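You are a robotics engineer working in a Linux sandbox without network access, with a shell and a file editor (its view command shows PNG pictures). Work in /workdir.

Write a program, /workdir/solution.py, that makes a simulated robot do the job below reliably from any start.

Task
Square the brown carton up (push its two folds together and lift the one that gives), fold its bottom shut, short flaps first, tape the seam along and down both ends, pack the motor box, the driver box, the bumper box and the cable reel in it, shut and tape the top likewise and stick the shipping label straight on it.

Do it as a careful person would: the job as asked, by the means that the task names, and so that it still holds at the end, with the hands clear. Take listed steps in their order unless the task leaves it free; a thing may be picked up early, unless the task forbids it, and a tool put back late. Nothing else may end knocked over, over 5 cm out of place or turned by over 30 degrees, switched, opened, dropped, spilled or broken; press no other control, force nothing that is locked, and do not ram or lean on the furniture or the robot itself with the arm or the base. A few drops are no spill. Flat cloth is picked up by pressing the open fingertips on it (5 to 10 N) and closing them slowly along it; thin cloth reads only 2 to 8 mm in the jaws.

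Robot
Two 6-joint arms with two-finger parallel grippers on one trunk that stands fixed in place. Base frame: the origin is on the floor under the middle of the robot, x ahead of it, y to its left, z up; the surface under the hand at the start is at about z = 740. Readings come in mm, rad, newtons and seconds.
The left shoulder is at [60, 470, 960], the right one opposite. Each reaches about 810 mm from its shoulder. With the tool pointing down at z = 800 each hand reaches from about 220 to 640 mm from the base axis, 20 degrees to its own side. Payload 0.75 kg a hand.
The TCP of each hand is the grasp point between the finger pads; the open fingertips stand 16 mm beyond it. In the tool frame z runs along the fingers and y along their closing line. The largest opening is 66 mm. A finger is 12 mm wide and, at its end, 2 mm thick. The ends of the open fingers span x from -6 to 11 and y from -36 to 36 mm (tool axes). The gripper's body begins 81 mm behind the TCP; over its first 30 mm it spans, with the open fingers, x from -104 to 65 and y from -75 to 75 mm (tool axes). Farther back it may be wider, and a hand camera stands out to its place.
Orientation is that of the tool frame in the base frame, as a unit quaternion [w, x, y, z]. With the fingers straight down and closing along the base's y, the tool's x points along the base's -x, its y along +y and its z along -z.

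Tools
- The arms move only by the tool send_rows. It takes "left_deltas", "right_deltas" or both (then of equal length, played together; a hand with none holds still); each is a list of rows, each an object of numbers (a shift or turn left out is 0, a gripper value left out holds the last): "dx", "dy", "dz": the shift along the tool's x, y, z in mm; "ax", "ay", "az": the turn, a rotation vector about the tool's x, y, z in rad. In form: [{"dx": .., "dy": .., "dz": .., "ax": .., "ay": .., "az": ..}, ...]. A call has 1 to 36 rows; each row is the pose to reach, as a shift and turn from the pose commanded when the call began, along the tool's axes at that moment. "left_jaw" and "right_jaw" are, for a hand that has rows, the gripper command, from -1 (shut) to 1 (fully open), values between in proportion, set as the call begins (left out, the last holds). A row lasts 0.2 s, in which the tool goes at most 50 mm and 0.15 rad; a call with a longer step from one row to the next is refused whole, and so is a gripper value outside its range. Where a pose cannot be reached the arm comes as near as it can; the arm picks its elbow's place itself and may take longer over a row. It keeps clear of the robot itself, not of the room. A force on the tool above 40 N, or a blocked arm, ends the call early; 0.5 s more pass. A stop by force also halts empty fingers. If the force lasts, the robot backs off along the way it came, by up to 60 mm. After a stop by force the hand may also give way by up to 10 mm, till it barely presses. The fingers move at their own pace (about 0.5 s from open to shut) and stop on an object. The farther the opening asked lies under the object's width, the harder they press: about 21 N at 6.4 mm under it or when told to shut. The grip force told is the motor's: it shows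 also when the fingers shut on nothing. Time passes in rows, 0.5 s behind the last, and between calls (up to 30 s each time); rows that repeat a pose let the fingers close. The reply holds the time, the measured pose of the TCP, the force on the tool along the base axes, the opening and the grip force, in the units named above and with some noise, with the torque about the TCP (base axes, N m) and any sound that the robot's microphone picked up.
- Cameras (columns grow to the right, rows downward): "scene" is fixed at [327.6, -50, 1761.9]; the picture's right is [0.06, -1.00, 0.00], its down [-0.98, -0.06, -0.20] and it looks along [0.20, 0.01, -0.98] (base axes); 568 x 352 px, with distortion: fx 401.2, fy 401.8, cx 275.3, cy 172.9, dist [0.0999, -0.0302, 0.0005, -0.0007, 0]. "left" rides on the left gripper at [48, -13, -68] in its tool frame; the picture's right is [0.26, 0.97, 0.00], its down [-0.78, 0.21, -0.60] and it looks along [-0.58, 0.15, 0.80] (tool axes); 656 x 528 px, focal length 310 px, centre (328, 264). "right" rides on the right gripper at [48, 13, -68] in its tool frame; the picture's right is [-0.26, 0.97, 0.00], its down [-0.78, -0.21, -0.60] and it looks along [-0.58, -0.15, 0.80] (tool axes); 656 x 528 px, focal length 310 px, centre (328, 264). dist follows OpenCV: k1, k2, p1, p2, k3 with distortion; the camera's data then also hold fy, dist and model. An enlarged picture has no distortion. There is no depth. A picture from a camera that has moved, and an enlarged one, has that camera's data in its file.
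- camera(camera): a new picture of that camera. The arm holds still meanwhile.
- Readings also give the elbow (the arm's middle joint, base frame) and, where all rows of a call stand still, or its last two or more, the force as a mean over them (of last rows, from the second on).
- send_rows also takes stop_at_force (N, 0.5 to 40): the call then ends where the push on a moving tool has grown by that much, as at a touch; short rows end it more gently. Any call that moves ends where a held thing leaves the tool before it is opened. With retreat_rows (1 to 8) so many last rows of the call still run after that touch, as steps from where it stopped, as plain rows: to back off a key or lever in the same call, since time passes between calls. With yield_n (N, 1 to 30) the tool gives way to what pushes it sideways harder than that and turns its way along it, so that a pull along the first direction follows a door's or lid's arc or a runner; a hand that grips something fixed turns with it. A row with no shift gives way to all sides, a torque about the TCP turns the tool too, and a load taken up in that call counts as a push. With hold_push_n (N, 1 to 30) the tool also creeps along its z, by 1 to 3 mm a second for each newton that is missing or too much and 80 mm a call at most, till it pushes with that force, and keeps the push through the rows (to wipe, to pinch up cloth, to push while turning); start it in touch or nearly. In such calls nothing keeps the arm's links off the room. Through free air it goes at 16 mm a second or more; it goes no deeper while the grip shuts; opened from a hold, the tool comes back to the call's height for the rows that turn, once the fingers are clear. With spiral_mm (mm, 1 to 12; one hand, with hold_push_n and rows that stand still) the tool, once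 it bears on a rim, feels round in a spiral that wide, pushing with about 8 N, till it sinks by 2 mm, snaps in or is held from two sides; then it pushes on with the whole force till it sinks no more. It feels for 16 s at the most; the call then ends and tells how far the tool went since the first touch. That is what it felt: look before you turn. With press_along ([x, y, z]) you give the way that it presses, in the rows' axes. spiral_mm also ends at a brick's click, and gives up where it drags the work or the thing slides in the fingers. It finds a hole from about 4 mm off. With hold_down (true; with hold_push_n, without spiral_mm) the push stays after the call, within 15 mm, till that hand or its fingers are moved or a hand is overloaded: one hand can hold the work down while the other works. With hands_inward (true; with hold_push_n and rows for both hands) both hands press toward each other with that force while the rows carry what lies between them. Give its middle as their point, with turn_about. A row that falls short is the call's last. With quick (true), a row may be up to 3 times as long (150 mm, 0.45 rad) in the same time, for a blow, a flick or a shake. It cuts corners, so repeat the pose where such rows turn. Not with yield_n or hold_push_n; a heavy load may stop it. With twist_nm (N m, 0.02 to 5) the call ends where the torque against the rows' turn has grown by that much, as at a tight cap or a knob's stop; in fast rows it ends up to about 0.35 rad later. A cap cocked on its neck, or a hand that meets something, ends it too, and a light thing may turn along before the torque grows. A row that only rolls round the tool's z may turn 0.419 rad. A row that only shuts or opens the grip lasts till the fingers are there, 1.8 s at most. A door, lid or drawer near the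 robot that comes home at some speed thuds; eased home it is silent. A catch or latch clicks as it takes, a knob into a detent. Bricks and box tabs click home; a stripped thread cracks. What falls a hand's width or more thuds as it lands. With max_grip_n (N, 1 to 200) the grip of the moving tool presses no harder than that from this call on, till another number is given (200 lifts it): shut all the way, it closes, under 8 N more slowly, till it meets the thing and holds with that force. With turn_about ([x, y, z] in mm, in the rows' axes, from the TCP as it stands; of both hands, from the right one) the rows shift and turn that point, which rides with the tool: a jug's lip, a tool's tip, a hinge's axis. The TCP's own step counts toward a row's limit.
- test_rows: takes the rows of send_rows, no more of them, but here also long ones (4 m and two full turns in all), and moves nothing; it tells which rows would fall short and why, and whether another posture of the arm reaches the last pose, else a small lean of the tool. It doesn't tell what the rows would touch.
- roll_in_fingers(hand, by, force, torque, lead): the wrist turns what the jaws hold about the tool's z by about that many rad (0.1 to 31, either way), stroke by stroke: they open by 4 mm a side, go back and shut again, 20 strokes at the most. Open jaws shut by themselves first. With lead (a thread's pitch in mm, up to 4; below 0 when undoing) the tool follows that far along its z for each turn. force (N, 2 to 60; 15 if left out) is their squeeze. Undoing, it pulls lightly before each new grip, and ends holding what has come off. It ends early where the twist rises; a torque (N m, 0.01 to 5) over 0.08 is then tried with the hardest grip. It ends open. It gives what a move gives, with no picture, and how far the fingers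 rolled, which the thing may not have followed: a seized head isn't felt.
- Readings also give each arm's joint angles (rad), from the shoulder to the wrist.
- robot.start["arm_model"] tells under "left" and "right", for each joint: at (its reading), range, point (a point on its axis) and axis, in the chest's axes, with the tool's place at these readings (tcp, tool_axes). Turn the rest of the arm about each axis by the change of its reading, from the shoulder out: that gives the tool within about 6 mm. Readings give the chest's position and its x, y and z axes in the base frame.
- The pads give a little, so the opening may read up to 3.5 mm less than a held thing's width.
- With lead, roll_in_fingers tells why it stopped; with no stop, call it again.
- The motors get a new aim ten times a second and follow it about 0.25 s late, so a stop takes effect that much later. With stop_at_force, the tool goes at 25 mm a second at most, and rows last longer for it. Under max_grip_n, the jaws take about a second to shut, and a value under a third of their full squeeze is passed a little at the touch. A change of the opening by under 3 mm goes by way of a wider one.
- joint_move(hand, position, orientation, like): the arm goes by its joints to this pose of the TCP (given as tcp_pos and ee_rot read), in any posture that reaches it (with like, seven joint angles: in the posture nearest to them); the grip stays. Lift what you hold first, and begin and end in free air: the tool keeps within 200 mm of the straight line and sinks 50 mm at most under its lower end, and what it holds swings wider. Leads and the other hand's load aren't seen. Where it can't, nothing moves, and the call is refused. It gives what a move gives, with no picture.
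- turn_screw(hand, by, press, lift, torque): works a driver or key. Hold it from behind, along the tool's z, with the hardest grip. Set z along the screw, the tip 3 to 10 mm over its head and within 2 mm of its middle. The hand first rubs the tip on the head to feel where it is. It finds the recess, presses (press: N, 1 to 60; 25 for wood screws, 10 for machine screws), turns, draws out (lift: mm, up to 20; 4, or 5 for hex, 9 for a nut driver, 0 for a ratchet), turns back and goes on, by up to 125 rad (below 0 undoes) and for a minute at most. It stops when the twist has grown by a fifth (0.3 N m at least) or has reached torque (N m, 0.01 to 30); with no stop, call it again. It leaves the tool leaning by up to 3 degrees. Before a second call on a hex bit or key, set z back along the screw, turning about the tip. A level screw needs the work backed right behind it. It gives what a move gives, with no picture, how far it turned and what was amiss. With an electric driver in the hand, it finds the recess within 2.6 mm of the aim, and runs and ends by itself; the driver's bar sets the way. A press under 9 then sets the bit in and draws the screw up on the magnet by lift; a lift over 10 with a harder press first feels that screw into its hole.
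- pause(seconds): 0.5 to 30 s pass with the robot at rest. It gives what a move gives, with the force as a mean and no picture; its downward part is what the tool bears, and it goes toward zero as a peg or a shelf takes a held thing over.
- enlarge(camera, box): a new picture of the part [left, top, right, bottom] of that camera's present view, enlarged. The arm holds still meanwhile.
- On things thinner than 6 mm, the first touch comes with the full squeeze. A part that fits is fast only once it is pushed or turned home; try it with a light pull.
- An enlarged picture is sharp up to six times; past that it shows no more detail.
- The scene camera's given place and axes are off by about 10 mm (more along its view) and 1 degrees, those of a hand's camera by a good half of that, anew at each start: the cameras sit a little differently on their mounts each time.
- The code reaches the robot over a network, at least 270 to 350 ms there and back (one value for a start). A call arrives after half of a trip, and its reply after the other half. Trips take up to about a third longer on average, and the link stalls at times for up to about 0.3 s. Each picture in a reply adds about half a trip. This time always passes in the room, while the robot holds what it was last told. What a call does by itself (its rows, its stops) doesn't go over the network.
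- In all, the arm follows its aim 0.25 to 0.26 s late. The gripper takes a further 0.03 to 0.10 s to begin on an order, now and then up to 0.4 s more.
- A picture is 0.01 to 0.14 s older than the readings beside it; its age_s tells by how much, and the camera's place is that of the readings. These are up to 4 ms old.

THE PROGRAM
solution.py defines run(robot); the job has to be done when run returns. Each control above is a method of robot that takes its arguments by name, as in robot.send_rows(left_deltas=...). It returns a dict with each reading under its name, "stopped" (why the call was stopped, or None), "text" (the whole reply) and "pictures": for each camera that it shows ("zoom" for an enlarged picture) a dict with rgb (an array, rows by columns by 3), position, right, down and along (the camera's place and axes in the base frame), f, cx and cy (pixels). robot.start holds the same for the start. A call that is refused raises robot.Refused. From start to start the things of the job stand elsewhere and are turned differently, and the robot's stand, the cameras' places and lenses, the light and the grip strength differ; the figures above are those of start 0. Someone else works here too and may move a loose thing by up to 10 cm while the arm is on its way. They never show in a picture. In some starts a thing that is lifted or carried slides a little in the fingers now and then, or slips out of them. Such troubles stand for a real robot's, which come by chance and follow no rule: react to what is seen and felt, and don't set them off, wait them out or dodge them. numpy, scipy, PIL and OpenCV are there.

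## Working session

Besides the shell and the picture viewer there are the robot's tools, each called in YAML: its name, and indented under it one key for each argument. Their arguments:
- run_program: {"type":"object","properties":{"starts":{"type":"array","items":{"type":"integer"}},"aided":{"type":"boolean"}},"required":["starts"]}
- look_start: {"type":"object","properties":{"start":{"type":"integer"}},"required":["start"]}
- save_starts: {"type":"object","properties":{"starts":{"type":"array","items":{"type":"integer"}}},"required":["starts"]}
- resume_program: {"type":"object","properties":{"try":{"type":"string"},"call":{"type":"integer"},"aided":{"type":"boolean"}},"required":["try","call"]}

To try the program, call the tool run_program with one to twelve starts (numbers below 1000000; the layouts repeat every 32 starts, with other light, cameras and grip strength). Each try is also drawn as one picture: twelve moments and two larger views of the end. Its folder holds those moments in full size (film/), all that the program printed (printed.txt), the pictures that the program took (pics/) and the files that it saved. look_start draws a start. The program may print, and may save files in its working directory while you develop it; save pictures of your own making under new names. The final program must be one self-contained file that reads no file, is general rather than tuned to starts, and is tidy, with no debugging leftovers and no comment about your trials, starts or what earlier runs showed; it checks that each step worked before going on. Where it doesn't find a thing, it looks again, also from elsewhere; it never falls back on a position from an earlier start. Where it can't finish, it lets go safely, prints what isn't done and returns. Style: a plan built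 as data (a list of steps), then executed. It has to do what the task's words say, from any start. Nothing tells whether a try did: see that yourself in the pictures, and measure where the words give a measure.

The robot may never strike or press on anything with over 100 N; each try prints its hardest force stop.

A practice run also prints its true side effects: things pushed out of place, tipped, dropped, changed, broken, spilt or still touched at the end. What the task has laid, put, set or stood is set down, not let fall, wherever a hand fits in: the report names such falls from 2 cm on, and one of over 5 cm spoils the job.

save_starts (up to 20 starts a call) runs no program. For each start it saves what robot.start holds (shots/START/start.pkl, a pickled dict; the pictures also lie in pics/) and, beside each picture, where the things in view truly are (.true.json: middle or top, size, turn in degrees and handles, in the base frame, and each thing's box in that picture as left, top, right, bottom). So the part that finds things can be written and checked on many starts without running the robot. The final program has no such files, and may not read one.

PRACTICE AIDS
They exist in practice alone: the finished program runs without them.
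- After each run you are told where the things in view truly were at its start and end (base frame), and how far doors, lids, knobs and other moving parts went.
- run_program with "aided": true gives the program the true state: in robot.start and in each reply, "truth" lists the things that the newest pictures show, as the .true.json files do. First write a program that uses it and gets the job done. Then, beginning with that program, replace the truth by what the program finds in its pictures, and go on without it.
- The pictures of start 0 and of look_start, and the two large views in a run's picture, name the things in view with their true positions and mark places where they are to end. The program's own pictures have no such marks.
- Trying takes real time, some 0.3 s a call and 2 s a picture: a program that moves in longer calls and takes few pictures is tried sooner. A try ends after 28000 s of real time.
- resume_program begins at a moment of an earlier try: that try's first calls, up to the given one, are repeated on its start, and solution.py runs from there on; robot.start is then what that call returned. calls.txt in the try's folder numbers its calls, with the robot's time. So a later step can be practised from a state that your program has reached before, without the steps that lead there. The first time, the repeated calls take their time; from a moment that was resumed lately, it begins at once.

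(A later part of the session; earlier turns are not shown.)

```bash
cd /workdir && sed -n 1,340p src/h_steps.py
```

```text
# ---------------------------------------------------------------- steps: getting ready

OUTLOOKS = [dict(left=((320, 100, 1060), 90), right=((310, -400, 950), 60)),  # the hands' cameras: places and spins
            dict(left=((440, 150, 980), 30), right=((300, -270, 1020), 45)),
            dict(left=((300, 30, 1090), -60), right=((440, -420, 1020), -30)),
            dict(left=((520, 180, 980), -120), right=((400, -390, 1020), -135)),
            dict(left=((310, 200, 990), -75), right=((320, -80, 960), -15))]


def take_stock(bench, whole):
    """Find roughly where everything is."""
    motor, reel = bench.goods['motor box'], bench.goods['cable reel']
    bench.things, bench.leaflet.form = [], vec(120)
    for thing in (bench.carton, bench.leaflet, bench.feeder, bench.gun, *bench.goods.values()):
        spot(whole, thing, 700, thing.yaws, bench.solids(), bench.table)
        if thing is bench.leaflet:
            thing.form = vec(270)
            refine(thing, [whole])
        if thing is reel:  # only their edges tell these two white things apart
            both = bench.rig.close_up(np.array([motor.middle, reel.middle]), 80)
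            bench.recognise(motor, both, 15, motor.yaws, [(motor.place, motor.form), (raised(reel.place, 2), motor.form)])
            spot(whole, reel, 700, reel.yaws, bench.solids(), bench.table)
        bench.things.append(thing)


def survey(bench):
    """Find everything, and from many views of it the errors of the arms and the cameras."""
    def look(**aims):
        bench.go(**{hand: bench.arms[hand].looking(*aim) for hand, aim in aims.items()}, rest=1)
        return [rig.view(hand) for hand in HANDS]

    rig, feeder, gun, views = bench.rig, bench.feeder, bench.gun, []
    bench.park()
    whole = rig.view('scene')
    bare = bench.find_table(whole)
    take_stock(bench, whole)
    for outlook in OUTLOOKS:
        views += look(**{hand: (eye, (440, -190, TABLE), spin) for hand, (eye, spin) in outlook.items()})
    for hand in HANDS:
        rig.table_tones[hand] = brighter_half(np.vstack([view.tones_at(bare) for view in views if view.camera == hand]))
    bench.park()
    views = [bench.close_up(bench.carton), *map(rig.develop, views)]
    refine(bench.carton, views[:1], others=bench.solids(bench.carton))
    calibrate(rig, [(view, bench.carton) for view in views], ((70, True), (35, True), (12, True), (5, False), (3, False)))
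    refine(bench.leaflet, [rig.develop(whole)])
    bench.things, others = bench.things[:2], bench.things[2:]
    for thing in others:
        bench.find(thing)
        bench.things.append(thing)
        views.append(bench.last_view)
    views += look(left=(feeder.middle + (-200, 60, 180), feeder.middle - 60 * X), right=(gun.middle + (-90, -20, 230), gun.middle))
    gun.place = pose(gun.middle)  # its handle may have been out of the scene camera's sight
    spot(views[-1], gun, 60, gun.yaws)
    refine(gun, views[-1:])
    sightings = [(view, thing) for view in map(rig.develop, views) for thing in bench.things
                 if len(outline(view, thing.solids(), [])[0]) > 10]
    support = calibrate(rig, sightings, ((8, False), (5, False), (3, False)))
    expect(np.median(support) > 0.7, 'the pictures do not agree with one another')
    bench.park()
    bench.find_table(whole)
    bench.spots = {work: best_spot(bench, *WORK[work]) for work in WORK}


def roll_over(bench, thing):
    """Grip a fallen thing from above and roll it by most of a quarter turn. It settles a little farther on."""
    rig, hold = bench.rig, apply(thing.place, (-112, -26, 0)) if thing is bench.gun else thing.middle
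    angle, height = (-80, 72) if thing.place[2, 2] < -0.5 else (-60 * np.sign(thing.place[2, 1]), 45)
    there = [pose(hold + t * (TABLE + height - hold[2]) * Z, thing.under[:3, :3] @ rot(X, t * angle)) for t in np.linspace(0, 1, 9)]
    back = [pose(-14 * np.sign(angle) * thing.under[:3, 1] + 5 * Z) @ place for place in there[-4::-1]]
    ways = [[place @ pose(3 * Z, attitude(0, tilt, spin)) for place in there + back]
            for tilt in (-15, 0, 15, 30) for spin in (0, 180)]
    hand, way = max(itertools.product(HANDS, ways), key=lambda option: bench.ease(*option, OPEN, bench.solids(thing)))
    bench.go(**{hand: backed(way[0], 80), hand + '_jaw': 1})
    rig.move(**{hand: way[0]}, speed=60)
    rig.jaws(**{hand: 0}, rest=3)
    thing.astray = True
    rig.move(**{hand: way[:len(there)]}, speed=50, turn=20)
    rig.jaws(**{hand: OPEN})
    rig.move(**{hand: [*way[len(there):], backed(way[-1], 80)]}, speed=60)
    bench.park(hand)


def find_flat(bench, thing):
    """Find a thing, and turn it the right way up if it has fallen on another side."""
    for _ in range(4):
        bench.find(thing)
        if thing.place[2, 2] > 0.5:
            return
        roll_over(bench, thing)
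    raise Trouble(f'the {thing.name} lies on the wrong side')


def turns(good):
    """The turns about the vertical after which one of the goods looks the same to the fingers."""
    step = 20 if good.shape is reel_shape else 90 if good.form[0] < OPEN - 10 else 180
    return [flat_pose(0, 0, 0, turn) for turn in range(0, 360, step)]


def best_grip(bench, hand, good, tilts, depth, solids):
    """The grip on one of the goods that leaves the hand most room among these solids, and that room."""
    options = [(turn @ good_grip(good, tilt, depth), 15 - abs(tilt) / 10) for turn in turns(good) for tilt in tilts]
    rooms = [min(enough, bench.ease(hand, [raised(good.place @ grip, up) for up in (0, 12, 35, 60)], OPEN, solids))
             for grip, enough in options]
    return options[np.argmax(rooms)][0], min(max(rooms), 3 + clearance(cloud(good.solids(), 8), [bench.under_label()]))


def packing_grip(bench, good):
    """The same for the grip that it is packed with, once the carton stands by."""
    carton = block((-117, 117), (-82, 82), (0, 174), bench.spots['pack'])
    return best_grip(bench, 'left', good, [PACKING_TILT], PACKING_DEPTH, [carton, *bench.solids(good, bench.carton)])


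def pick(bench, hand, good, grip):
    rig, arm = bench.rig, bench.arms[hand]
    bench.go(**{hand: raised(good.place @ grip, 60), hand + '_jaw': 1}, rest=1)
    bench.confirm(good, hand)
    rig.move(**{hand: [raised(good.place @ grip, 35), good.place @ grip]}, speed=60)
    rig.jaws(**{hand: 0}, rest=3)
    expect(good.form[1] - 8 < rig.width(hand) < 58, f'the fingers have missed the {good.name}')
    arm.hold(good, grip, 0.8)
    bench.homes[good.name] = good.place
    rig.move(**{hand: raised(arm.goal, 30)}, speed=80)


def put(bench, hand, places):
    """Lower what the hand holds through these places, let go of it and rise again."""
    rig, arm = bench.rig, bench.arms[hand]
    good, way = arm.thing, [place @ arm.grip for place in places]
    rig.move(**{hand: way}, speed=70, turn=20, rest=1)
    expect(not rig.lost(hand), f'the {good.name} has slipped out of the fingers')
    good.place = places[-1]
    arm.hold(None)
    rig.jaws(**{hand: rig.width(hand) + 14})
    rig.move(**{hand: way[-2::-1]}, speed=110)


def set_down(bench, hand, place):
    bench.go(**{hand: raised(place @ bench.arms[hand].grip, 50)}, rest=1)
    bench.check_hold(hand)
    put(bench, hand, [raised(place, 50), place])


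def handy(bench, good, kept_free, room):
    return clearance(kept_free, good.solids()) > 12 + room and packing_grip(bench, good)[1] > room


def draw_near(bench, good):
    """Draw one of the goods toward the robot under a fingertip, which reaches farther than a grip."""
    def merit(hand, way):
        swept = np.vstack([cloud(good.solids()) + point - way[0] for point in way[1:]])
        room = min(bench.ease(hand, [pressing(bench.arms[hand], point) for point in way], 0, others), clearance(swept, others))
        return min(room + 8, 20 - norm(way[-1] - bench.arms[hand].shoulder) / 100, bench.footing(swept))

    rig, others, top = bench.rig, bench.solids(good), good.middle + good.form[2] / 2 * Z
    ways = [np.linspace(top, top + 90 * lean(azimuth, 90), 4) for azimuth in range(120, 241, 15)]
    hand, way = max(itertools.product(HANDS, ways), key=lambda option: merit(*option))
    if merit(hand, way) < 0:
        return False
    poses, press = [pressing(bench.arms[hand], point) for point in way], {hand: -3.5 * Z}
    bench.go(**{hand: raised(poses[0], 40), hand + '_jaw': -1}, rest=1)
    rig.move(**{hand: raised(poses[0], 8)}, speed=60)
    rig.move(**{hand: raised(poses[0], 3)}, speed=8, push=press)
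    rig.move(**{hand: [raised(target, 3) for target in poses]}, speed=40, push=press, rest=1)
    rig.move(**{hand: raised(poses[-1], 40)}, speed=60)
    good.place = pose(way[-1] - way[0]) @ good.place
    return True


def set_aside(bench, good, kept_free):
    """Move one of the goods toward the left arm: to a handy place, or else at least nearer."""
    others, shoulder, trial = bench.solids(good), bench.arms['left'].shoulder, copy(good)
    for hand in HANDS:
        grip, room = best_grip(bench, hand, good, (0, 15, -15, 28, -28, 40, -40, 48), min(good.form[2] - 8, 22), others)
        if room > 3:
            break
    else:
        return draw_near(bench, good)
    points = [point for point in grid((300, -100), (700, 480), 20, good.middle[2]).reshape(-1, 3)
              if bench.footing(point) > 50 and clearance(point[None], others) > 60
              and (hand == 'left' or norm(point - shoulder) < norm(good.middle - shoulder) - 30)]
    for point in sorted(points, key=lambda point: norm(point - shoulder)):
        for turn in (0, 180, 45, -45, 135, -135, 90, -90):
            place = trial.place = flat_pose(*point, heading(point - shoulder) + turn)
            if (bench.ease(hand, [raised(place @ grip, up) for up in (0, 12, 35, 50)], OPEN, others) > 5
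                    and (hand == 'right' or handy(bench, trial, kept_free, 10))):
                pick(bench, hand, good, grip)
                set_down(bench, hand, place)
                return True
    return False


def clear_the_way(bench):
    """Move those of the goods aside that lie where the carton or the hands are going to be."""
    halfway = best_halfway(bench)
    needs = [needs_to_drag(bench, halfway)] + [WORK[work][0](bench, spot) for work, spot in bench.spots.items()]
    kept_free = np.vstack([points for need in needs for points in (need.points, hand_points(bench, need))])
    kept_free = kept_free[kept_free[:, 2] < TABLE + 70]
    for _ in range(3 * len(bench.goods)):
        in_the_way = [good for good in bench.goods.values() if not handy(bench, good, kept_free, 3)]
        for good in sorted(in_the_way, key=lambda good: norm(good.middle - bench.arms['left'].shoulder)):
            find_flat(bench, good)
            if set_aside(bench, good, kept_free):
                bench.park()
                bench.find(good)
                break
        else:
            break
    expect(all(clearance(kept_free, good.solids()) > 0 for good in bench.goods.values()), 'goods are left in the way')


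# ---------------------------------------------------------------- steps: the carton

def best_halfway(bench):
    middle = between(flat_frame(bench.carton) @ pose(-75 * Y), bench.spots['square'] @ pose(-75 * Y), 0.5) @ pose(75 * Y)
    return best_spot(bench, needs_to_drag, (*middle[:2, 3], heading(middle[:, 0])))


def both(pairs):
    """From a list of poses for both hands to a list for each."""
    return {hand: [pair[hand] for pair in pairs] for hand in HANDS}


def find_lying(bench, angles):
    """Find the carton on its side, and how far its walls stand."""
    flat = flat_frame(bench.carton)
    bench.find(bench.carton, [(flat @ lying(walls), vec(walls, *[0] * 8)) for walls in angles])
    return flat_frame(bench.carton), bench.carton.form[0]


def drag_flat(bench):
    """Draw the flat carton, under a fingertip of either hand, to where both can work on it."""
    rig, carton, spot = bench.rig, bench.carton, bench.spots['square']
    flat, _ = find_lying(bench, [2])
    for _ in range(3):
        halfway, press = best_halfway(bench), dict(left=-4 * Z, right=-4 * Z)
        way = [between(a, b, t) for a, b in ((flat, halfway), (halfway, spot)) for t in np.linspace(0.2, 1, 5)]
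        bench.approach(**dragging(bench.arms, flat, 30), left_jaw=-1, right_jaw=-1)
        rig.move(**dragging(bench.arms, flat, 4), speed=60)
        rig.move(**dragging(bench.arms, flat, 0), speed=8, push=press)
        rig.move(**both([dragging(bench.arms, place, 0) for place in way]), speed=50, push=press, rest=1)
        rig.move(**dragging(bench.arms, spot, 40), speed=60)
        carton.place = spot @ lying(2)
        flat, _ = find_lying(bench, [2])
        if near(flat, spot, 18, 5):
            return
    raise Trouble('the flat carton does not come along')


def square_up(bench):
    """One hand holds the lower layer while the other pushes the free fold toward it, lifts it and creases the walls."""
    def height(hand, target):
        return rig.where(hand)[2, 3] - (flat @ target)[2, 3]

    rig = bench.rig
    flat, walls = find_lying(bench, (2, 30, 55, 80))
    if walls < 15 and not near(flat, bench.spots['square'], 25, 7):
        drag_flat(bench)
        flat = flat_frame(bench.carton)
    down = [flat @ lifting(-124 - 150 * cos(angle), 10 + 150 * sin(angle)) for angle in np.linspace(walls, 0, 4)]
    bench.approach(left=flat @ pinning(-137, 40), right=raised(down[0], 25), left_jaw=-1, right_jaw=1)
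    rig.move(left=flat @ pinning(-137, 10), right=down, speed=70)
    rig.move(left=flat @ pinning(-137, 0), right=flat @ lifting(-274, 2), speed=20, push=dict(left=-4 * Z, right=-2 * Z))
    pin, lift = raised(flat, height('left', pinning(0, 0))), raised(flat, height('right', lifting(0, 0)))
    rig.move(left=[pin @ pinning(x, 5) for x in (-137, -130)], right=[lift @ lifting(y, 4) for y in (-274, -270)], speed=20)
    rig.move(left=pin @ pinning(-116, 5.2 - max(0, rig.lag('left')[2])), speed=20)
    rig.move(left=pin @ pinning(-116, 4), speed=4, push=dict(left=-6 * Z))
    expect(2 < height('left', pinning(0, 0)) - (pin - flat)[2, 3] < 6.3, 'the fingers have missed the lower flap')
    inward = flat[:3, 1]
    rig.move(left=pin @ pinning(-116, 4), right=lift @ swinging(2), speed=20, push=dict(left=-14 * Z, right=3 * inward))
    rig.move(right=[lift @ swinging(angle) for angle in range(6, 91, 7)], speed=60, push=dict(right=3 * inward))
    rig.move(right=[lift @ swinging(angle) for angle in (99, 108, 116)], speed=60, push=dict(right=2 * inward - 3 * Z))
    rig.move(left=[pin @ pinning(-122, 9), pin @ pinning(-145, 40)], speed=40)
    rig.move(right=[lift @ swinging(angle) for angle in (123, 130, 137)], speed=50, push=dict(right=-4 * Z))
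    rig.call('pause', seconds=10)
    rig.move(right=[lift @ swinging(angle) for angle in range(130, 94, -7)] + [raised(lift @ swinging(80), 30)], speed=70)
    expect(abs(find_lying(bench, (90, 70, 45, 2))[1] - 90) < 8, 'the carton does not stay square')


def find_square(bench, *rolls):
    """Find the squared carton. It may stand top up (0) or bottom up (180), or lie on a long wall (90, -90)."""
    carton = bench.carton
    bench.find(carton, [(carton.under @ pose({0: 50, 90: 79, 180: 124}[abs(roll)] * Z, rot(X, roll)), vec(walls, *carton.form[1:]))
                        for roll in rolls for walls in (88, 92)])


def stands(bench, end, work):
    return near(top_frame(bench.carton.place), top_frame(standing(bench.spots[work], end)), 20, 7)


def stand_up(bench):
    """Take the open carton by a flap and stand it, bottom up, where it is to be shut."""
    rig, carton = bench.rig, bench.carton
    find_square(bench, *((180, 90) if carton.place[2, 2] < -0.5 else (90, 180)))
    if stands(bench, -1, 'shut'):
        return
    way = list(tipping(carton.place, bench.spots['shut'] @ flat_pose(-4, -2, 0, -3)))  # folding will nudge it back
    bench.approach(left=bench.arms['left'].rest, right=backed(pinching(way[0]), 50), right_jaw=0)
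    rig.move(right=pinching(way[0]), speed=70)
    rig.jaws(right=0, rest=3)
    expect(1.2 < rig.width('right') < 6, 'the fingers have missed the flap')
    rig.move(right=list(map(pinching, way)), speed=100, rest=1)
    rig.jaws(right=30)
    rig.move(right=backed(pinching(way[-1]), 50))
    carton.place = way[-1]
    find_square(bench, 180, 90)
    expect(stands(bench, -1, 'shut'), 'the carton does not stand on its spot')


def carry(bench, way, force):
    """Hold the carton between two fingertips, and lead their axle through these places, each with a roll of the right hand."""
    rig, (last, roll) = bench.rig, way[0]
    bench.approach(**pivoting(raised(last, 20), 22, roll), left_jaw=-1, right_jaw=-1)
    rig.move(**both([pivoting(last, 12, roll), pivoting(last, 1, roll)]), speed=40)
    for goal, roll in way:
        for t in np.linspace(0, 1, 2 + int(gap(last, goal)[1] / 10))[1:]:
            axle = between(last, goal, t)
            squeeze = dict(left=force * axle[:3, 0], right=-force * axle[:3, 0])
            rig.move(**pivoting(axle, 0, roll), speed=50, turn=20, rest=3 * (goal is last), push=squeeze)
        last = goal
    rig.move(**pivoting(last, 1, roll), speed=2, rest=1)
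    rig.move(**pivoting(raised(last, 10), 25, roll), speed=50)


def ease_of_carrying(bench, way):
    poses = both([pivoting(axle, out, roll) for axle, roll in way for out in (0, 20)])
    return min(bench.ease(hand, poses[hand], 0, bench.solids(bench.carton)) for hand in HANDS)


def slide(bench, spot, end):
    """The fingertips take the end walls in the middle, or as far beside it as reach asks."""
    under = pose((*bench.carton.middle[:2], TABLE), top_frame(bench.carton.place)[:3, :3])
    ways = [[(place @ pose((0, y, z)), 55) for place in (under, spot)]
            for y in (0, -15, 15, -30, 30, -45, 45, -60, 60) for z in ((80,) if end > 0 else (94, 120))]
    carry(bench, max(ways, key=lambda way: min(2, ease_of_carrying(bench, way))), 6 + 2 * end)


def way_over(bench, spot):
    """Lifted near its top, the carton swings round by its own weight; then it is rolled down over its edge."""
    place, level = bench.carton.place, top_frame(bench.carton.place)[:3, :3]
```

```bash
cd /workdir && sed -n 341,660p src/h_steps.py; cat src/i_plan.py
```

```text
    side = np.sign(place[:3, 1] @ (Z - level[:, 1]))
    off, onward = -24 * place[2, 2], side * np.sign(place[:3, 0] @ level[:, 0])
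    first, edge = pose(apply(place, (0, off * side, 37)), level), -79 * onward * Y
    arc = [spot @ pose(edge + rot(X, onward * angle) @ (0, onward * (79 + off), 86)) for angle in (45, 36, 27, 18, 9, 0)]
    return [(first, 72), (pose((*first[:2, 3], TABLE + 150), level) @ pose(-20 * Y), 55),
            *((axle, 15) for axle in (raised(arc[0], 16), *arc))]


def shift(bench, work, end):
    """Stand the carton on the spot for some work, with its top (1) or its bottom (-1) up."""
    def arrived(spot, end, *rolls):
        carton.place = standing(spot, end)
        bench.park()
        find_square(bench, 90 - 90 * end, *rolls)

    carton, spot = bench.carton, bench.spots[work]
    find_square(bench, *([90 - 90 * end] if carton.place[2, 2] * end > 0.5 else [180, 90, -90, 0]))
    if carton.place[2, 2] * end < -0.5 and ease_of_carrying(bench, way_over(bench, spot)[:1]) < -6:
        slide(bench, bench.spots['shut'], -end)
        arrived(bench.spots['shut'], -end)
    if carton.place[2, 2] * end < 0.5:
        carry(bench, way_over(bench, spot), 6)
        arrived(spot, end, -90, 90, 180)
    elif not stands(bench, end, work):
        slide(bench, spot, end)
        arrived(spot, end)
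    expect(stands(bench, end, work), 'the carton does not stand on its spot')


def flaps(end, long):
    """Where the angles of the two long or short flaps at one end are in the carton's form."""
    return [3 + 2 * end + long, 5 + 2 * end + long]


def find_folded(bench, which, *likely):
    """Find the carton, with some of its flaps at one of the likely sets of angles."""
    forms = np.tile(bench.carton.form, (len(likely), 1))
    forms[:, which] = likely
    bench.find(bench.carton, [(bench.carton.place, form) for form in forms])


def fold_short_flap(bench, end, side):
    """Fold it in, then crease it against its wall so that it stays down."""
    rig, carton = bench.rig, bench.carton
    if end > 0:
        shift(bench, 'shut', end)
    else:
        stand_up(bench)
    top = top_frame(carton.place)
    bench.approach(left=bench.arms['left'].rest, right=top @ roofing(side, 0, 40), right_jaw=1)
    rig.move(right=top @ roofing(side, 0, 6), speed=60)
    rig.move(right=top @ roofing(side, 3), speed=10, push=dict(right=-7 * Z))
    rig.move(right=[top @ roofing(side, angle) for angle in range(15, 91, 15)], speed=50, push=dict(right=-6 * Z))
    rig.move(right=top @ creasing(side, 52, -24), speed=45, push=dict(right=-4 * Z))
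    expect(rig.lag('right')[2] < 12, 'the fingers have missed the wall')
    rig.move(right=top @ creasing(side, 24, -33), right_jaw=jaw(24), speed=40, rest=6, push=dict(right=-3 * Z))
    rig.call('pause', seconds=9)
    rig.move(right=top @ creasing(side, 45, -25), right_jaw=jaw(50), speed=40)
    rig.move(right=top @ creasing(side, 50, 60), speed=70)
    bench.park('right')
    flap = flaps(end, False)[int(side * carton.place[:3, 0] @ top[:3, 0] < 0)]
    find_folded(bench, flap, 90, 45, 0)
    expect(carton.form[flap] > 72, 'the short flap does not stay down')


def fold_long_flaps(bench, end):
    """Both hands fold theirs at once, so that the carton is not pushed away. They spring back to about 51 degrees."""
    def folded(expected):
        find_folded(bench, flaps(end, True), (expected, expected), *itertools.product((51, 20), repeat=2))
        return min(carton.form[flaps(end, True)]) > 42

    rig, carton = bench.rig, bench.carton
    done = folded(max(carton.form[flaps(end, True)]))
    shift(bench, 'shut', end)
    if done:
        return
    top = top_frame(carton.place)
    bench.approach(**folding(top, 0, 25, 20), left_jaw=-1, right_jaw=-1)
    rig.move(**folding(top, 0, 10), speed=60)
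    for first, last, force in ((0, 25, 7), (25, 48, 10), (48, 70, 10), (70, 90, 8)):
        push = {hand: force * top[:3, :3] @ (0, -arm.side * cos(last - 8), -sin(last - 8)) for hand, arm in bench.arms.items()}
        rig.move(**both([folding(top, angle) for angle in np.linspace(first, last, 4)]), speed=45, push=push)
    rig.call('pause', seconds=5)
    misses = [rig.lag(hand)[2] for hand in HANDS]
    rig.move(**both([folding(top, 70), folding(top, 50), folding(top, 50, 20, 40)]), speed=60)
    bench.park()
    expect(max(misses) < 18 and folded(51), 'the long flaps do not stay folded')


# ---------------------------------------------------------------- steps: taping

def way_to_gun(bench, place):
    """Poses before, on and over the gun's handle. The hand is twisted and steepened only as far as room asks."""
    twists = [flat_pose(-76, -26, 0, turn) @ pose((76, 26, 0)) for turn in (0, 4, -4, 8, -8, 12, -12, 16, -16)]
    grips = [place @ twist @ gun_grip(droop) for twist in twists for droop in (0, -10, -20, 12)]
    return max(([backed(grip, 80), grip, raised(grip, 120)] for grip in grips),
               key=lambda way: min(2, bench.ease('right', [*way, between(*way[:2], 0.5)], OPEN, bench.solids(bench.gun))))


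def drooping(place, down):
    """The hand's way up from the handle of the lying gun, while that stays on its nose and turns in the fingers."""
    handle, tilt = down[:3, 3] - apply(place, (117, 0, -29)), np.degrees(np.arccos(-down[2, 2]))
    return [pose(rot(place[:3, 1], droop) @ handle - handle) @ down for droop in np.linspace(0, 53 - tilt, 6)]


def take_gun(bench):
    """Its handle is raised in a light grip till the end rests against the hand; then it is gripped hard and lifted."""
    rig, gun, arm = bench.rig, bench.gun, bench.arms['right']
    find_flat(bench, gun)
    bench.go(right=way_to_gun(bench, gun.place)[0], right_jaw=1, rest=1)
    bench.confirm(gun, 'right')
    way = drooping(gun.place, way_to_gun(bench, gun.place)[1])
    rig.move(right=way[0], speed=60)
    rig.jaws(right=0, rest=6, max_grip_n=10)
    expect(17 < rig.width('right') < 27, 'the fingers have missed the handle')
    arm.hold(gun, gun_grip(27), 1.5)
    bench.homes.setdefault(gun.name, gun.place)
    rig.move(right=way, speed=45)
    rig.jaws(right=0, rest=3, max_grip_n=200)
    arm.hold(gun, arm.grip, 3)
    rig.move(right=raised(way[-1], 30), speed=45)
    check_gun(bench)


def check_gun(bench):
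    expect(bench.check_hold('right') > 0.55 and near(bench.arms['right'].grip, gun_grip(27), 20, 7), 'the tape gun sits askew')


# The roller's way (x, z, pitch), the push on it (x, z), the speed, and where the left hand holds meanwhile.
STROKES = [([(142, 0, 6), (136, -50, 12)], (0, 0), 60, SEAM_HOLD),
           ([(126, -50, 14)] * 4, (-6, 0), 15, SEAM_HOLD),
           ([(126, -7, 10)], (-6, 0), 20, SEAM_HOLD),
           ([(124, 24, 5), (90, 22, 7)], (0, 0), 30, SEAM_HOLD),
           ([(90, 14, 7)], (-1, -8), 20, SEAM_HOLD),
           ([(20, 14, -5)], (-1, -8), 40, SEAM_HOLD),
           ([(-40, 14, -14)], (1, -7), 40, FLAP_HOLD),
           ([(-100, 14, -25)], (1, -7), 40, FLAP_HOLD),
           ([(-108, 22, -35), (-134, 16, -48), (-134, -9, -62)], (0, 0), 30, FLAP_HOLD),
           ([(-126, -9, -62)] * 4, (7, 0), 15, FLAP_HOLD),
           ([(-126, -24, -62)], (7, 0), 15, FLAP_HOLD),
           ([(-126, -44, -62)], (7, 0), 15, FLAP_HOLD),
           ([(-134, -48, -62)], (0, 0), 30, FLAP_HOLD),
           ([(-160, -48, -30), (-175, 0, -20), (-175, 50, -15)], (0, 0), 80, FLAP_HOLD)]


def lay_tape(bench, end, aside):
    """Roll tape up the far wall, along the seam and down the near wall, while the left hand holds the flaps shut."""
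    rig, carton, arm = bench.rig, bench.carton, bench.arms['right']
    top, hold = top_frame(carton.place), SEAM_HOLD
    bench.approach(left=raised(top @ hold, 70), right=top @ taping(140, 45, 6, -70) @ arm.grip, left_jaw=1)
    rig.move(left=raised(top @ hold, 36), speed=45)
    rig.move(left=raised(top @ hold, 16), speed=25, push=dict(left=-9 * Z))
    rig.move(left=top @ hold, left_jaw=jaw(44), speed=20, push=dict(left=-15 * Z))
    carton.form[flaps(end, True) + flaps(end, False)] = 90
    carton.place = bench.glimpse()
    expect(rig.lag('left')[2] < 9, 'the flaps do not shut')
    check_gun(bench)
    top, arm.contact, trim = top_frame(carton.place), apply(inv(arm.grip), ROLLER), aside
    for way, (along, down), speed, next_hold in STROKES:
        if next_hold is not hold:
            rig.move(left=[raised(top @ hold, 25), raised(top @ next_hold, 25)], left_jaw=jaw(20), speed=80)
            rig.move(left=top @ next_hold, speed=30, push=dict(left=-12 * Z))
            hold = next_hold
        rig.move(right=[top @ taping(*place, trim) @ arm.grip for place in way], left=top @ hold, speed=speed,
                 push=dict(right=top[:3, :3] @ (along, 0, down), left=top[:3, :3] @ (-along / 2, 0, -14)))
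        expect(norm(rig.lag('right')) < 28 and (rig.lag('right')[2] > -12 or not down), 'the roller has left its way')
        trim = np.clip(trim + 0.6 * (aside - apply(inv(top) @ rig.where('right'), arm.contact)[1]), aside - 8, aside + 8)
    arm.contact = np.zeros(3)
    bench.passes[end] += 1
    rig.move(left=raised(top @ pose(40 * Y) @ hold, 50), speed=60)
    bench.go(left=bench.arms['left'].rest, right=raised(way_to_gun(bench, bench.homes[bench.gun.name])[1], 150))


def put_gun_back(bench):
    """Set its nose down first, then lower the handle till it lies flat."""
    rig, gun, arm = bench.rig, bench.gun, bench.arms['right']
    home = bench.homes[gun.name]
    back, down, _ = way_to_gun(bench, home)
    way = drooping(home, down)[::-1]
    bench.go(right=raised(way[0], 55))
    rig.move(right=raised(way[0], 20), speed=60)
    arm.hold(gun, arm.grip, 1.5)
    rig.move(right=way, speed=40, push=dict(right=-3 * Z))
    arm.hold(None)
    rig.move(right=down, right_jaw=1, rest=3)
    rig.move(right=back, speed=90)
    gun.place = home


def tape_contrast(bench, view, line):
    """How much warmer in colour than the card beside it a line along the seam looks; 0 on the wall that is turned away."""
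    carton, facing = copy(bench.carton), bench.arms[view.camera].side * line[:, 0] < 110
    refine(carton, [view], rounds=((30, False), *NEAR_BY))
    lines = np.array([apply(top_frame(carton.place), line + y * Y) for y in (-11, 11, -38, 38)])
    warmth = sample(view.tones, view.pixels(lines)) @ (1, -1, 0)
    return facing * (warmth[:2].mean(0) - np.median(warmth[2:, facing]))


def taped(bench, end):
    """Either hand looks from its end: the tape must show along the seam and well down both walls."""
    def viewpoint(hand):
        arm = bench.arms[hand]
        options = [arm.looking(*apply(top, [(-arm.side * x, y, 130), (-arm.side * 100, 0, -5)]), spin)
                   for x in (235, 210) for y in (0, -50, 50, -100) for spin in range(-180, 180, 30)]
        return max(options, key=lambda option: min(25, bench.ease(hand, [option], OPEN, bench.solids())))

    find_folded(bench, flaps(end, True), (90, 90), (51, 51))
    top, depth = top_frame(bench.carton.place), 50 if bench.passes[end] < 3 else 32
    bench.go(left=viewpoint('left'), right=viewpoint('right'), left_jaw=1, right_jaw=1, rest=1)
    half = np.vstack([np.linspace((0, 0, 2), (104, 0, 2), 30), np.linspace((114, 0, -8), (114, 0, -depth), 30)])
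    line = np.vstack([half, half * (-1, 1, 1)])
    contrasts = [tape_contrast(bench, bench.rig.view(hand), line) for hand in HANDS]
    return np.max(contrasts, 0).min() > 0.2


def tape(bench, end):
    """Should the seam have to be gone over again, the roller runs a little to one side or the other."""
    if not (bench.passes[end] and taped(bench, end)):
        fold_long_flaps(bench, end)
        take_gun(bench)
        lay_tape(bench, end, (5, 10, 0)[bench.passes[end] % 3])
        put_gun_back(bench)
        expect(taped(bench, end), 'the tape has gaps')
    bench.carton.form[flaps(end, True) + flaps(end, False)] = 90


def tidy_gun(bench):
    def at_home():
        bench.park('right')
        find_flat(bench, bench.gun)
        return near(bench.gun.place, bench.homes[bench.gun.name], 30, 18)

    if not at_home():
        take_gun(bench)
        put_gun_back(bench)
        expect(at_home(), 'the tape gun is not back in its place')


# ---------------------------------------------------------------- steps: packing

PACKING_TILT, PACKING_DEPTH = 25, 12


def packed(bench, good):
    return np.all(np.abs(apply(inv(bench.carton.place), good.middle)) < (105, 70, 45))


def pack(bench, name, y):
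    """Set one of the goods into the carton, at y across it and on top of what is there."""
    good = bench.goods[name]
    shift(bench, 'pack', 1)
    bench.find(good)
    if not packed(bench, good):
        find_flat(bench, good)
        grip, room = packing_grip(bench, good)
        if room < 3 and set_aside(bench, good, cloud(bench.carton.solids())) or room < 0:
            raise Trouble(f'the {name} lay where the left hand could not take it')
        top, turn = top_frame(bench.carton.place), good_grip(good, PACKING_TILT, PACKING_DEPTH) @ inv(grip)
        floor = max(other.form[2] * (norm((other.middle - apply(top, y * Y))[:2]) < 48) for other in bench.goods.values())
        places = [top @ slot(y, floor + good.form[2] / 2, up) @ turn
                  for up in (185 - floor, 140 - floor, 95 - floor, 1 if floor else 12)]
        bench.park('right')
        pick(bench, 'left', good, grip)
        bench.approach(left=places[0] @ grip)
        bench.check_hold('left')
        put(bench, 'left', places)
        bench.park('left')
        bench.find(good)
        expect(packed(bench, good), f'the {name} is not in the carton')
    bench.things.remove(good)


# ---------------------------------------------------------------- steps: the label

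def take_label(bench):
    """Pinch the end that stands over the feeder's edge, peel it up and bring it over the carton."""
    rig, feeder, arm = bench.rig, bench.feeder, bench.arms['left']
    bench.park()
    bench.find(feeder)
    bench.go(left=feeder.place @ pose(-32 * X) @ LABEL_GRIP, left_jaw=jaw(23), rest=1)
    rig.move(left=feeder.place @ LABEL_GRIP, speed=40)
    rig.jaws(left=0, rest=3)
    rig.move(left=[feeder.place @ pose((x, 0, z)) @ LABEL_GRIP for x, z in ((0, 15), (0, 40), (-40, 80))], speed=40)
    arm.hold(bench.label, pose(-42 * X, rot(Y, -41)) @ pose(42 * X) @ LABEL_GRIP)
    bench.go(left=raised(laying(label_spot(bench.carton), 42), 25))
    view = bench.close_up(feeder)
    if sample(view.coloured('dark'), view.pixels(apply(feeder.place, grid((-15, -30), (50, 31), 5, 0)))).mean() < 0.6:
        arm.hold(None)
    expect(arm.thing, 'the label has stayed on the feeder')


def stick_label(bench):
    """Its hanging end lands first. The right hand holds it down while the left one slides out from under it."""
    rig = bench.rig
    bench.find(bench.carton)
    spot = label_spot(bench.carton)
    arc = [laying(spot, angle) for angle in (42, 34, 26, 18, 10, 3)]
    bench.approach(left=raised(arc[0], 25), right=raised(dabbing(spot, [90])[0], 40), right_jaw=jaw(52))
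    rig.move(left=arc, speed=25)
    rig.move(right=dabbing(spot, (48, 22, -4))[:-1], speed=70)
    bench.arms['left'].hold(None)
    rig.jaws(left=6)
    rig.move(left=[spot @ pose((x, 0, z), rot(Y, z / 2)) @ LABEL_GRIP for x, z in ((-45, 6), (-65, 40))], speed=30)
    rig.move(right=dabbing(spot, (-4, -26, -48))[4:], speed=70)
    rig.jaws(right=18)
    rig.move(right=dabbing(spot, (-48, -24, 0, 24, 48)), speed=70)
    rig.move(right=raised(bench.arms['right'].goal, 40))


def look_over(bench):
    bench.park()
    bench.find(bench.carton)
    spot = label_spot(bench.carton)
    bench.find(bench.label, [(spot, bench.label.form)])
    expect(near(bench.label.place, spot, 40, 8), 'the label is not straight on the carton')


# ---------------------------------------------------------------- the plan

BOTTOM, TOP = NEAR, FAR = -1, 1
PLAN = [('find everything', survey),
        ('clear the way', clear_the_way),
        ('draw the flat carton into reach', drag_flat),
        ('square the carton up', square_up),
        ('stand it bottom up', stand_up),
        ('fold one short bottom flap', fold_short_flap, BOTTOM, FAR),
        ('fold the other short bottom flap', fold_short_flap, BOTTOM, NEAR),
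        ('fold the long bottom flaps', fold_long_flaps, BOTTOM),
        ('tape the bottom', tape, BOTTOM),
        ('leave the tape gun in its place', tidy_gun),
        ('turn the carton over', shift, 'pack', TOP),
        ('pack the motor box', pack, 'motor box', 40),
        ('pack the bumper box', pack, 'bumper box', -33),
        ('pack the driver box', pack, 'driver box', -31),
        ('pack the cable reel', pack, 'cable reel', 40),
        ('fold one short top flap', fold_short_flap, TOP, FAR),
        ('fold the other short top flap', fold_short_flap, TOP, NEAR),
        ('fold the long top flaps', fold_long_flaps, TOP),
        ('tape the top', tape, TOP),
        ('take the label', take_label),
        ('stick the label on', stick_label),
        ('take the hands away and look the carton over', look_over),
        ('leave the tape gun in its place again', tidy_gun)]
ATTEMPTS = 5


def withdraw(bench):
    """Take both hands off the work, and put what they hold back where it came from."""
    rig = bench.rig
    for hand, arm in bench.arms.items():
        arm.contact = np.zeros(3)
        if rig.lost(hand):
            arm.thing.place, arm.thing.astray = arm.goal @ inv(arm.grip), True
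            arm.hold(None)
        if arm.thing is None:
            rig.jaws(**{hand: rig.width(hand) + 25}, max_grip_n=200)
    rig.move(**{hand: raised(backed(arm.goal, 20), 25) for hand, arm in bench.arms.items()}, speed=60)
    for hand, arm in bench.arms.items():
        if arm.thing is bench.gun:
            put_gun_back(bench)
        elif arm.thing in bench.goods.values():
            set_down(bench, hand, bench.homes[arm.thing.name])
        bench.park(hand)


def attempt(bench, name, step, *arguments):
    try:
        step(bench, *arguments)
        return True
    except (Trouble, bench.rig.robot.Refused) as trouble:
        print(f'Could not {name}: {trouble}')
        return False


def run(robot):
    bench = Bench(Rig(robot))
    for number, step in enumerate(PLAN):
        for _ in range(ATTEMPTS):
            if attempt(bench, *step):
                break
            attempt(bench, 'withdraw', withdraw) or attempt(bench, 'withdraw', withdraw)
        else:
            print('Not done: ' + '; '.join(name for name, *_ in PLAN[number:]))
            return
    print('Done.')
```

```bash
cd /workdir && cat tools/sum.sh; cat tools/show.py; cat tools/tapes.py; cat dev/dbg.py; cat dev/off.py; ls runs | tail -14
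```

```text
#!/bin/bash
# sum.sh RUN : failures of each start of a run
cd /workdir; for R in runs/$1_start*; do echo "--- $R"; awk '/^==/{s=$2; t=$NF; next} /FAILED|STOPPED|TEXT|Traceback|Error|thud/{print "  [" s " " t "] " $0} END{print "  last " s " " t}' $R/log.txt | grep -v "fold_short_flap.*held thing" | cut -c1-${W:-170}; done
# show.py cols width run:pic[l] ...   (l = labels) with the fit as stored after the picture
exec(open('/workdir/dev/off.py').read())
ims=[]; C={}
for a in sys.argv[3:]:
    r,k=a.split(':'); r=sorted(glob.glob(f'/workdir/runs/{os.environ.get("N","*")}_start{r}'))[-1].split('/')[-1]
    if r not in C: C[r]=shots(r)
    n=int(k.rstrip('lp')); b,v=bench_of(C[r][n-1])
    if k[-1]=='l': ims.append(labels(v))
    elif k[-1]=='p': ims.append(v.rgb)
    else: ims.append(draw(v,b.things,1))
sheet(ims,int(sys.argv[1]),int(sys.argv[2]))
# tapes.py RUN... : check_tape replayed
exec(open('/workdir/dev/off.py').read())
for run in sys.argv[1:]:
  for R in sorted(glob.glob(f'/workdir/runs/{run}_start*')):
    try: S=shots(R.split('/')[-1])
    except Exception: continue
    C=[(k,s) for k,s in enumerate(S) if s['by'].startswith(('check_tape','<listcomp>')) and s['n']>100 and s['camera']!='scene']; o=''
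    for pair in zip(C[::2],C[1::2]):
        half=np.vstack([np.linspace((0,0,2),(104,0,2),30),np.linspace((114,0,-8),(114,0,-50),30)]); line=np.vstack([half,half*(-1,1,1)])
        d=np.max([tape_contrast(*bench_of(s),line) for k,s in pair],0); o+=f' [{pair[0][0]+1}] {d.min():.2f}@{line[d.argmin()][0]:.0f},{line[d.argmin()][2]:.0f}'
    print(R.split('/')[-1],o,flush=True)


# ================= development helpers
import os, pickle, time, sys, traceback
np.set_printoptions(precision=1, suppress=True, linewidth=200)
START = int(re.search(r'start(\d+)', os.getcwd()).group(1)) if 'start' in os.getcwd() else 0
class G: n = 0; truth = {}; fresh = {}; shots = []; marks = {}; bench = None; resume = {}; loud = (); stop = 99; step = ''; tries = 3; k = 0; dry = False; fails = 0
def ints(v): return str(np.round(v).astype(int).tolist()).replace(' ', '')
def fl(v): return str(np.round(np.asarray(v, float), 1).tolist()).replace(' ', '')
def log(*a): open('log.txt', 'a').write(' '.join(map(str, a)) + '\n')
def say(*a): print(*a); log(*a)
def slim(r): return {a: b for a, b in r.items() if a not in ('pictures', 'truth', 'text', 'arm_model')}
def see(r):
    if r.get('truth'): G.fresh = {t['name']: t for t in r['truth']}; G.truth.update(G.fresh)
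def wrapm(cls, name):
    old = getattr(cls, name)
    def deco(f): setattr(cls, name, lambda *a, **k: f(old, *a, **k))
    return deco
def caller():
    for f in traceback.extract_stack()[::-1]:
        if f.name not in ('caller', '_', '<lambda>', 'move', 'go', 'jaws', 'park', 'call', 'view', 'close_up', 'glances', 'find', 'recognise', 'approach'): return f'{f.name}:{f.lineno}'
@wrapm(Rig, 'call')
def _(old, s, tool, **k):
    r = old(s, tool, **k); G.n += 1; see(r)
    for c, p in (r.get('pictures') or {}).items():
        G.shots.append(dict(n=G.n, camera=k.get('camera', c), picture={a: b for a, b in p.items() if a != 'rgb'}, reading=slim(s.reading), truth=r.get('truth'), state=state(), by=caller()))
        log(f'   PIC {len(G.shots)} n={G.n}', k.get('camera'), caller())
    if re.search('short|reach|clear', r.get('text', '')): say('   TEXT', G.n, caller(), ' '.join(l for l in r['text'].splitlines() if re.search('short|reach|clear', l))[:200])
    if r.get('stopped'): say('   STOPPED', G.n, caller(), r['stopped'][:160])
    if r.get('heard'): log('   HEARD', G.n, r['heard'])
    return r
@wrapm(Rig, 'move')
def _(old, s, **k):
    try: return old(s, **k)
    finally:
        o = f"  [{G.n} t={s.reading['time']:.0f}] {caller()}"
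        for h in HANDS:
            if h in k: m = s.where(h); o += f" |{h[0]} {ints(m[:3,3])} e{fl(m[:3,3]-s.arms[h].goal[:3,3])} F{ints(s.reading[h+'_ft_force'])} w{s.width(h):.0f}"
        log(o)
SIDES = ('left', 'back', 'right', 'front')
def true_carton(T):
    n = 'brown carton '
    th = [T[n + k + ' wall']['now'] if k != 'back' else 180 - T[n + k + ' wall']['now'] for k in SIDES[:3] if n + k + ' wall' in T]
    if not th: return None, None
    th = th[0]; u = vec(-cos(th), sin(th), 0); m = vec(sin(th), cos(th), 0)
    mid = dict(left=110 * X + 2 * m, right=-110 * X - 2 * m, back=75 * u + 2 * Y, front=-75 * u - 2 * Y)
    A, B, form = [], [], vec(th, *[np.nan] * 8)
    for i, k in enumerate(SIDES):
        for e, s in (('bottom', -1), ('top', 1)):
            t = T.get(f'{n}{k} {e} flap')
            if t: A.append(mid[k] + s * Z * (44 if k in ('left', 'right') else 48)); B.append(t['pivot']); form[3 + 2 * s + i] = t['now']
        t = T.get(f'{n}{k} wall' if k != 'front' else n[:-1])
        if t: A.append(mid[k]); B.append(t['centre'])
    A, B = np.array(A), np.array(B); R = Rotation.align_vectors(B - B.mean(0), A - A.mean(0))[0].as_matrix()
    return pose(B.mean(0) - R @ A.mean(0), R), form
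def versus(thing, T=None):
    T = G.fresh if T is None else T
    o = f'{thing.name} {ints(thing.middle)}'
    if thing.shape is carton_shape:
        K, form = true_carton(T); o += f' h{heading(thing.place[:, 0]):.0f} {ints(thing.form)}'
        if K is not None: o += f' ERR {fl(thing.middle - K[:3, 3])} {gap(K, thing.place)[1]:.1f}deg z{fl(K[:3, 2])} true {ints(np.nan_to_num(form, nan=-99))}'
        return o
    t = T.get('red tape gun' if thing.shape is gun_shape else 'shipping label' if thing.shape is feeder_shape else thing.name)
    if not t: return o
    c = apply(thing.place, (-36.5, -9.5, 0)) if thing.shape is gun_shape else thing.middle
    return o + f" ERR {fl(c - t['centre'])} yaw {wrap(heading(thing.place[:, 0]) - (t.get('yaw') or 0), 90):.0f} tilt {t.get('tilt')}"
@wrapm(Bench, 'recognise')
def _(old, s, thing, view, *a, **k):
    r = old(s, thing, view, *a, **k); log(f'   SEEN {view.camera} {r:.2f}', versus(thing)); return r
@wrapm(Bench, 'check_hold')
def _(old, s, hand):
    a = s.arms[hand]; g = a.grip; r = old(s, hand); log('   HOLD', fl(a.grip[:3, 3] - g[:3, 3]), f'{gap(a.grip, g)[1]:.1f}deg', versus(a.thing)); return r
def every(b): return {t.name: t for t in (b.carton, b.leaflet, b.feeder, b.gun, b.label, *b.goods.values())}
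def state():
    b = G.bench
    if b is None: return None
    return pickle.dumps(dict(n=G.n, truth=G.truth, things={n: (t.place, t.form) for n, t in every(b).items()}, fallen=[n for n, t in every(b).items() if t.astray], on=[t.name for t in b.things],
        bench={k: v for k, v in b.__dict__.items() if k not in ('rig', 'arms', 'carton', 'leaflet', 'feeder', 'gun', 'label', 'goods', 'things', 'last_view')},
        errors=b.rig.errors, tones=b.rig.table_tones, reading=slim(b.rig.reading), scene=G.scene,
        arms={h: dict({k: a.__dict__[k] for k in ('goal', 'q_goal', 'sent', 'rub', 'push', 'contact', 'adrift', 'grip', 'weight')}, thing=a.thing and a.thing.name) for h, a in b.arms.items()}))
def restore(b, d):
    T = every(b); G.n, G.truth = d['n'], d['truth']
    for n, (p, f) in d['things'].items(): T[n].place, T[n].form = p, f
    for n in d.get('fallen', ()): T[n].astray = True
    b.things = [T[n] for n in d['on']]; b.__dict__.update(d['bench']); b.rig.reading = d['reading']; b.rig.set_errors(d['errors']); b.rig.table_tones = d['tones']
    for h, a in d['arms'].items(): b.arms[h].__dict__.update(a, thing=T.get(a['thing']))
class Stop(Exception): pass
def peek(b, tag='', thing=None):
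    thing = thing or b.carton; b.close_up(thing); say('   PEEK', tag, versus(thing), [n for n in G.fresh if 'tape' in n and 'gun' not in n] or '')
_run, FULL = run, list(PLAN)
def run(robot):
    first, d = 0, None
    if START in G.resume:
        G.marks = pickle.load(open(f'/workdir/runs/{G.resume[START]}_start{START}/marks.pkl', 'rb'))
        first = min(G.marks, key=lambda k: abs(pickle.loads(G.marks[k])['reading']['time'] - robot.start['time'])); d = pickle.loads(G.marks[first]); G.first = first
        G.marks = {k: v for k, v in G.marks.items() if k <= first}
        robot.start.setdefault('pictures', {})['scene'] = dict(d['scene'], rgb=np.zeros((352, 568, 3), np.uint8))
        for k, v in d['reading'].items(): robot.start.setdefault(k, v)
    G.scene = {k: v for k, v in robot.start['pictures']['scene'].items() if k != 'rgb'}; see(robot.start)
    def staged(k, name, step):
        def f(bench, *a):
            if G.bench is None:
                G.bench = bench
                if d: restore(bench, d)
            G.marks.setdefault(k, state()); G.step, G.k = name, k
            if k >= G.stop or G.fails >= G.tries: raise Stop()
            say(f"== {k} {name} call {G.n} t={bench.rig.reading['time']:.0f}")
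            try: step(bench, *a)
            except Exception as e: G.fails += 1; log('FAILED', e); raise
        return f
    PLAN[:] = [(name, staged(k, name, step), *a) for k, (name, step, *a) in enumerate(FULL)][first:]
    try: _run(robot)
    except Stop: say('stopped at', G.k, 'call', G.n)
    except Exception: say('\n'.join(l[:170] for l in traceback.format_exc().splitlines() if l.strip()[:1] not in '^~')[-900:])
    if not G.dry: pickle.dump(G.shots, open('shots.pkl', 'wb')); pickle.dump(G.marks, open('marks.pkl', 'wb'))
    print(' ' * 3000)
def true_roller(b):
    b.rig.close_up(np.array([b.carton.middle, b.rig.where('right')[:3, 3]]), 250); T = dict(G.fresh)
    if 'red tape gun' not in T: b.rig.view('right'); T.update(G.fresh)
    K = true_carton(T)[0]; g = T['red tape gun']
    if K is not None: G.top = top_frame(K)
    c, h = (apply(inv(G.top), p)[1] for p in (g['centre'], g['handles'][0]))
    return f"true y {c + 1.5 * (c - h):.1f} (c {c:.1f}) read {fl(apply(inv(G.top) @ b.rig.where('right') @ inv(b.arms['right'].grip), ROLLER))} top {fl(G.top[:2, 3])}"
# offline helpers: exec(open('dev/off.py').read())
import os; os.environ['OMP_NUM_THREADS'] = os.environ['OPENBLAS_NUM_THREADS'] = '1'
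import glob, pickle, json, time, sys
from PIL import Image
for _f in sorted(glob.glob('/workdir/src/[a-y]_*.py')): exec(compile(open(_f).read(), _f, 'exec'))
np.set_printoptions(precision=1, suppress=True, linewidth=200)
def things(s):
    T = {}
    for c in ('scene', 'left', 'right'):
        for t in json.load(open(f'/workdir/shots/{s}/pics/000_{c}.true.json'))['things']: T[t['name']] = t
    return T
def start(s): return pickle.load(open(f'/workdir/shots/{s}/start.pkl', 'rb'))
class Stub:
    def __init__(s, st): s.start = st
def shots(run):
    S = pickle.load(open(f'/workdir/runs/{run}/shots.pkl', 'rb'))
    F = sorted((f for f in glob.glob(f'/workdir/runs/{run}/pics/*.png') if '/000_' not in f), key=lambda f: int(os.path.basename(f).split('_')[0]))[-len(S):]
    for s, f in zip(S, F): s['picture']['rgb'] = np.array(Image.open(f).convert('RGB')); s['file'] = f
    return S
def sheet(ims, cols, w, out='/workdir/v/a.png'):
    ims = [np.dstack([np.uint8(np.clip(i, 0, 1) * 255)] * 3) if i.ndim == 2 else i for i in ims]
    ims = [cv2.resize(i, (w, i.shape[0] * w // i.shape[1]), interpolation=cv2.INTER_AREA) for i in ims]
    rows = [ims[i:i + cols] for i in range(0, len(ims), cols)]
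    W = np.zeros((sum(max(len(i) for i in r) for r in rows), w * cols, 3), np.uint8); y = 0
    for r in rows:
        for k, i in enumerate(r): W[y:y + len(i), k * w:k * w + w] = i
        y += max(len(i) for i in r)
    Image.fromarray(W).save(out)
def true_flat(T):
    t = T['brown carton inside']; return flat_pose(*t['top'][:2], TABLE, t['yaw'] + 90) @ pose((42, 0, 0))
os.system('rm -f /workdir/v/a.png')
def mkview(rig, s):
    r = s['reading']; v = View(s['camera'], s['picture'], {h: np.delete(r[h + '_joint angles'], 2) for h in HANDS}, {h: r[h + '_width'] for h in HANDS}); v.rgb = s['picture']['rgb']; v.truth = {t['name']: t for t in s.get('truth') or []}
    return rig.develop(v)
PAL = np.uint8([(200, 200, 150), (150, 150, 120), (130, 80, 30), (255, 255, 255), (255, 120, 200), (0, 80, 255), (255, 0, 0), (255, 140, 0), (0, 200, 0), (0, 0, 0)])
def labels(v): return np.uint8(PAL[v.colours] * (1 - .5 * v.hidden[..., None]) + v.hidden[..., None] * (0, 60, 60))
def draw(v, ts, k=2, crop=None):
    im = cv2.resize(v.rgb, None, fx=k, fy=k, interpolation=cv2.INTER_CUBIC); P = []
    for t in ts:
        e = Edges(v, t, 2, False, [s for o in ts if o is not t for s in o.solids()]); P += list(e.pixels)
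        for p, ok in zip(e.pixels, np.any((e.weights > .2) & (abs(e.offsets) < 1.3), 1)): cv2.circle(im, tuple(np.int32(np.round((p + .5) * k - .5))), k // 2 + 1, (0, 255, 0) if ok else (255, 0, 255), -1)
    if crop and P:
        c = (np.min(P, 0) + np.max(P, 0)) / 2 * k; r = int(np.ptp(P, axis=0).max() * k * .6); im = cv2.getRectSubPix(im, (2 * r, 2 * r), tuple(np.round(c) + .5))
    return im
def bench_of(s):
    d = pickle.loads(s['state']); st = dict(d['reading']); st['pictures'] = dict(scene=dict(d['scene'], rgb=np.zeros((352, 568, 3), np.uint8)))
    b = Bench(Rig(Stub(st))); T = {t.name: t for t in (b.carton, b.leaflet, b.feeder, b.gun, b.label, *b.goods.values())}
    for n, (p, f) in d['things'].items(): T[n].place, T[n].form = p, f
    b.things = [T[n] for n in d['on']]; b.__dict__.update(d['bench']); b.rig.set_errors(d['errors']); b.rig.table_tones = d['tones']
    for h, a in d['arms'].items(): b.arms[h].__dict__.update(a, thing=T.get(a['thing']))
    for h, a in b.arms.items():
        if a.thing: a.thing.place = b.rig.where(h) @ inv(a.grip)
    return b, mkview(b.rig, s)
import re
_d = open('/workdir/dev/dbg.py').read(); exec(_d[_d.index('SIDES = '):_d.index('def versus')])
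def full_carton(v, b):
    """true place and form of the carton in a shot, in the program's own frame (fitted)"""
    try: K, f = true_carton(v.truth)
    except Exception: return None, None
    if K is None or sum(n.startswith('brown carton') for n in v.truth) < 5: return None, None
    return K, np.where(np.isnan(f), b.carton.form, f)
080_start77
080_start80
081_start100
081_start101
081_start107
081_start114
081_start117
081_start125
081_start130
081_start168
081_start31
081_start80
081_start97
081_start99
```

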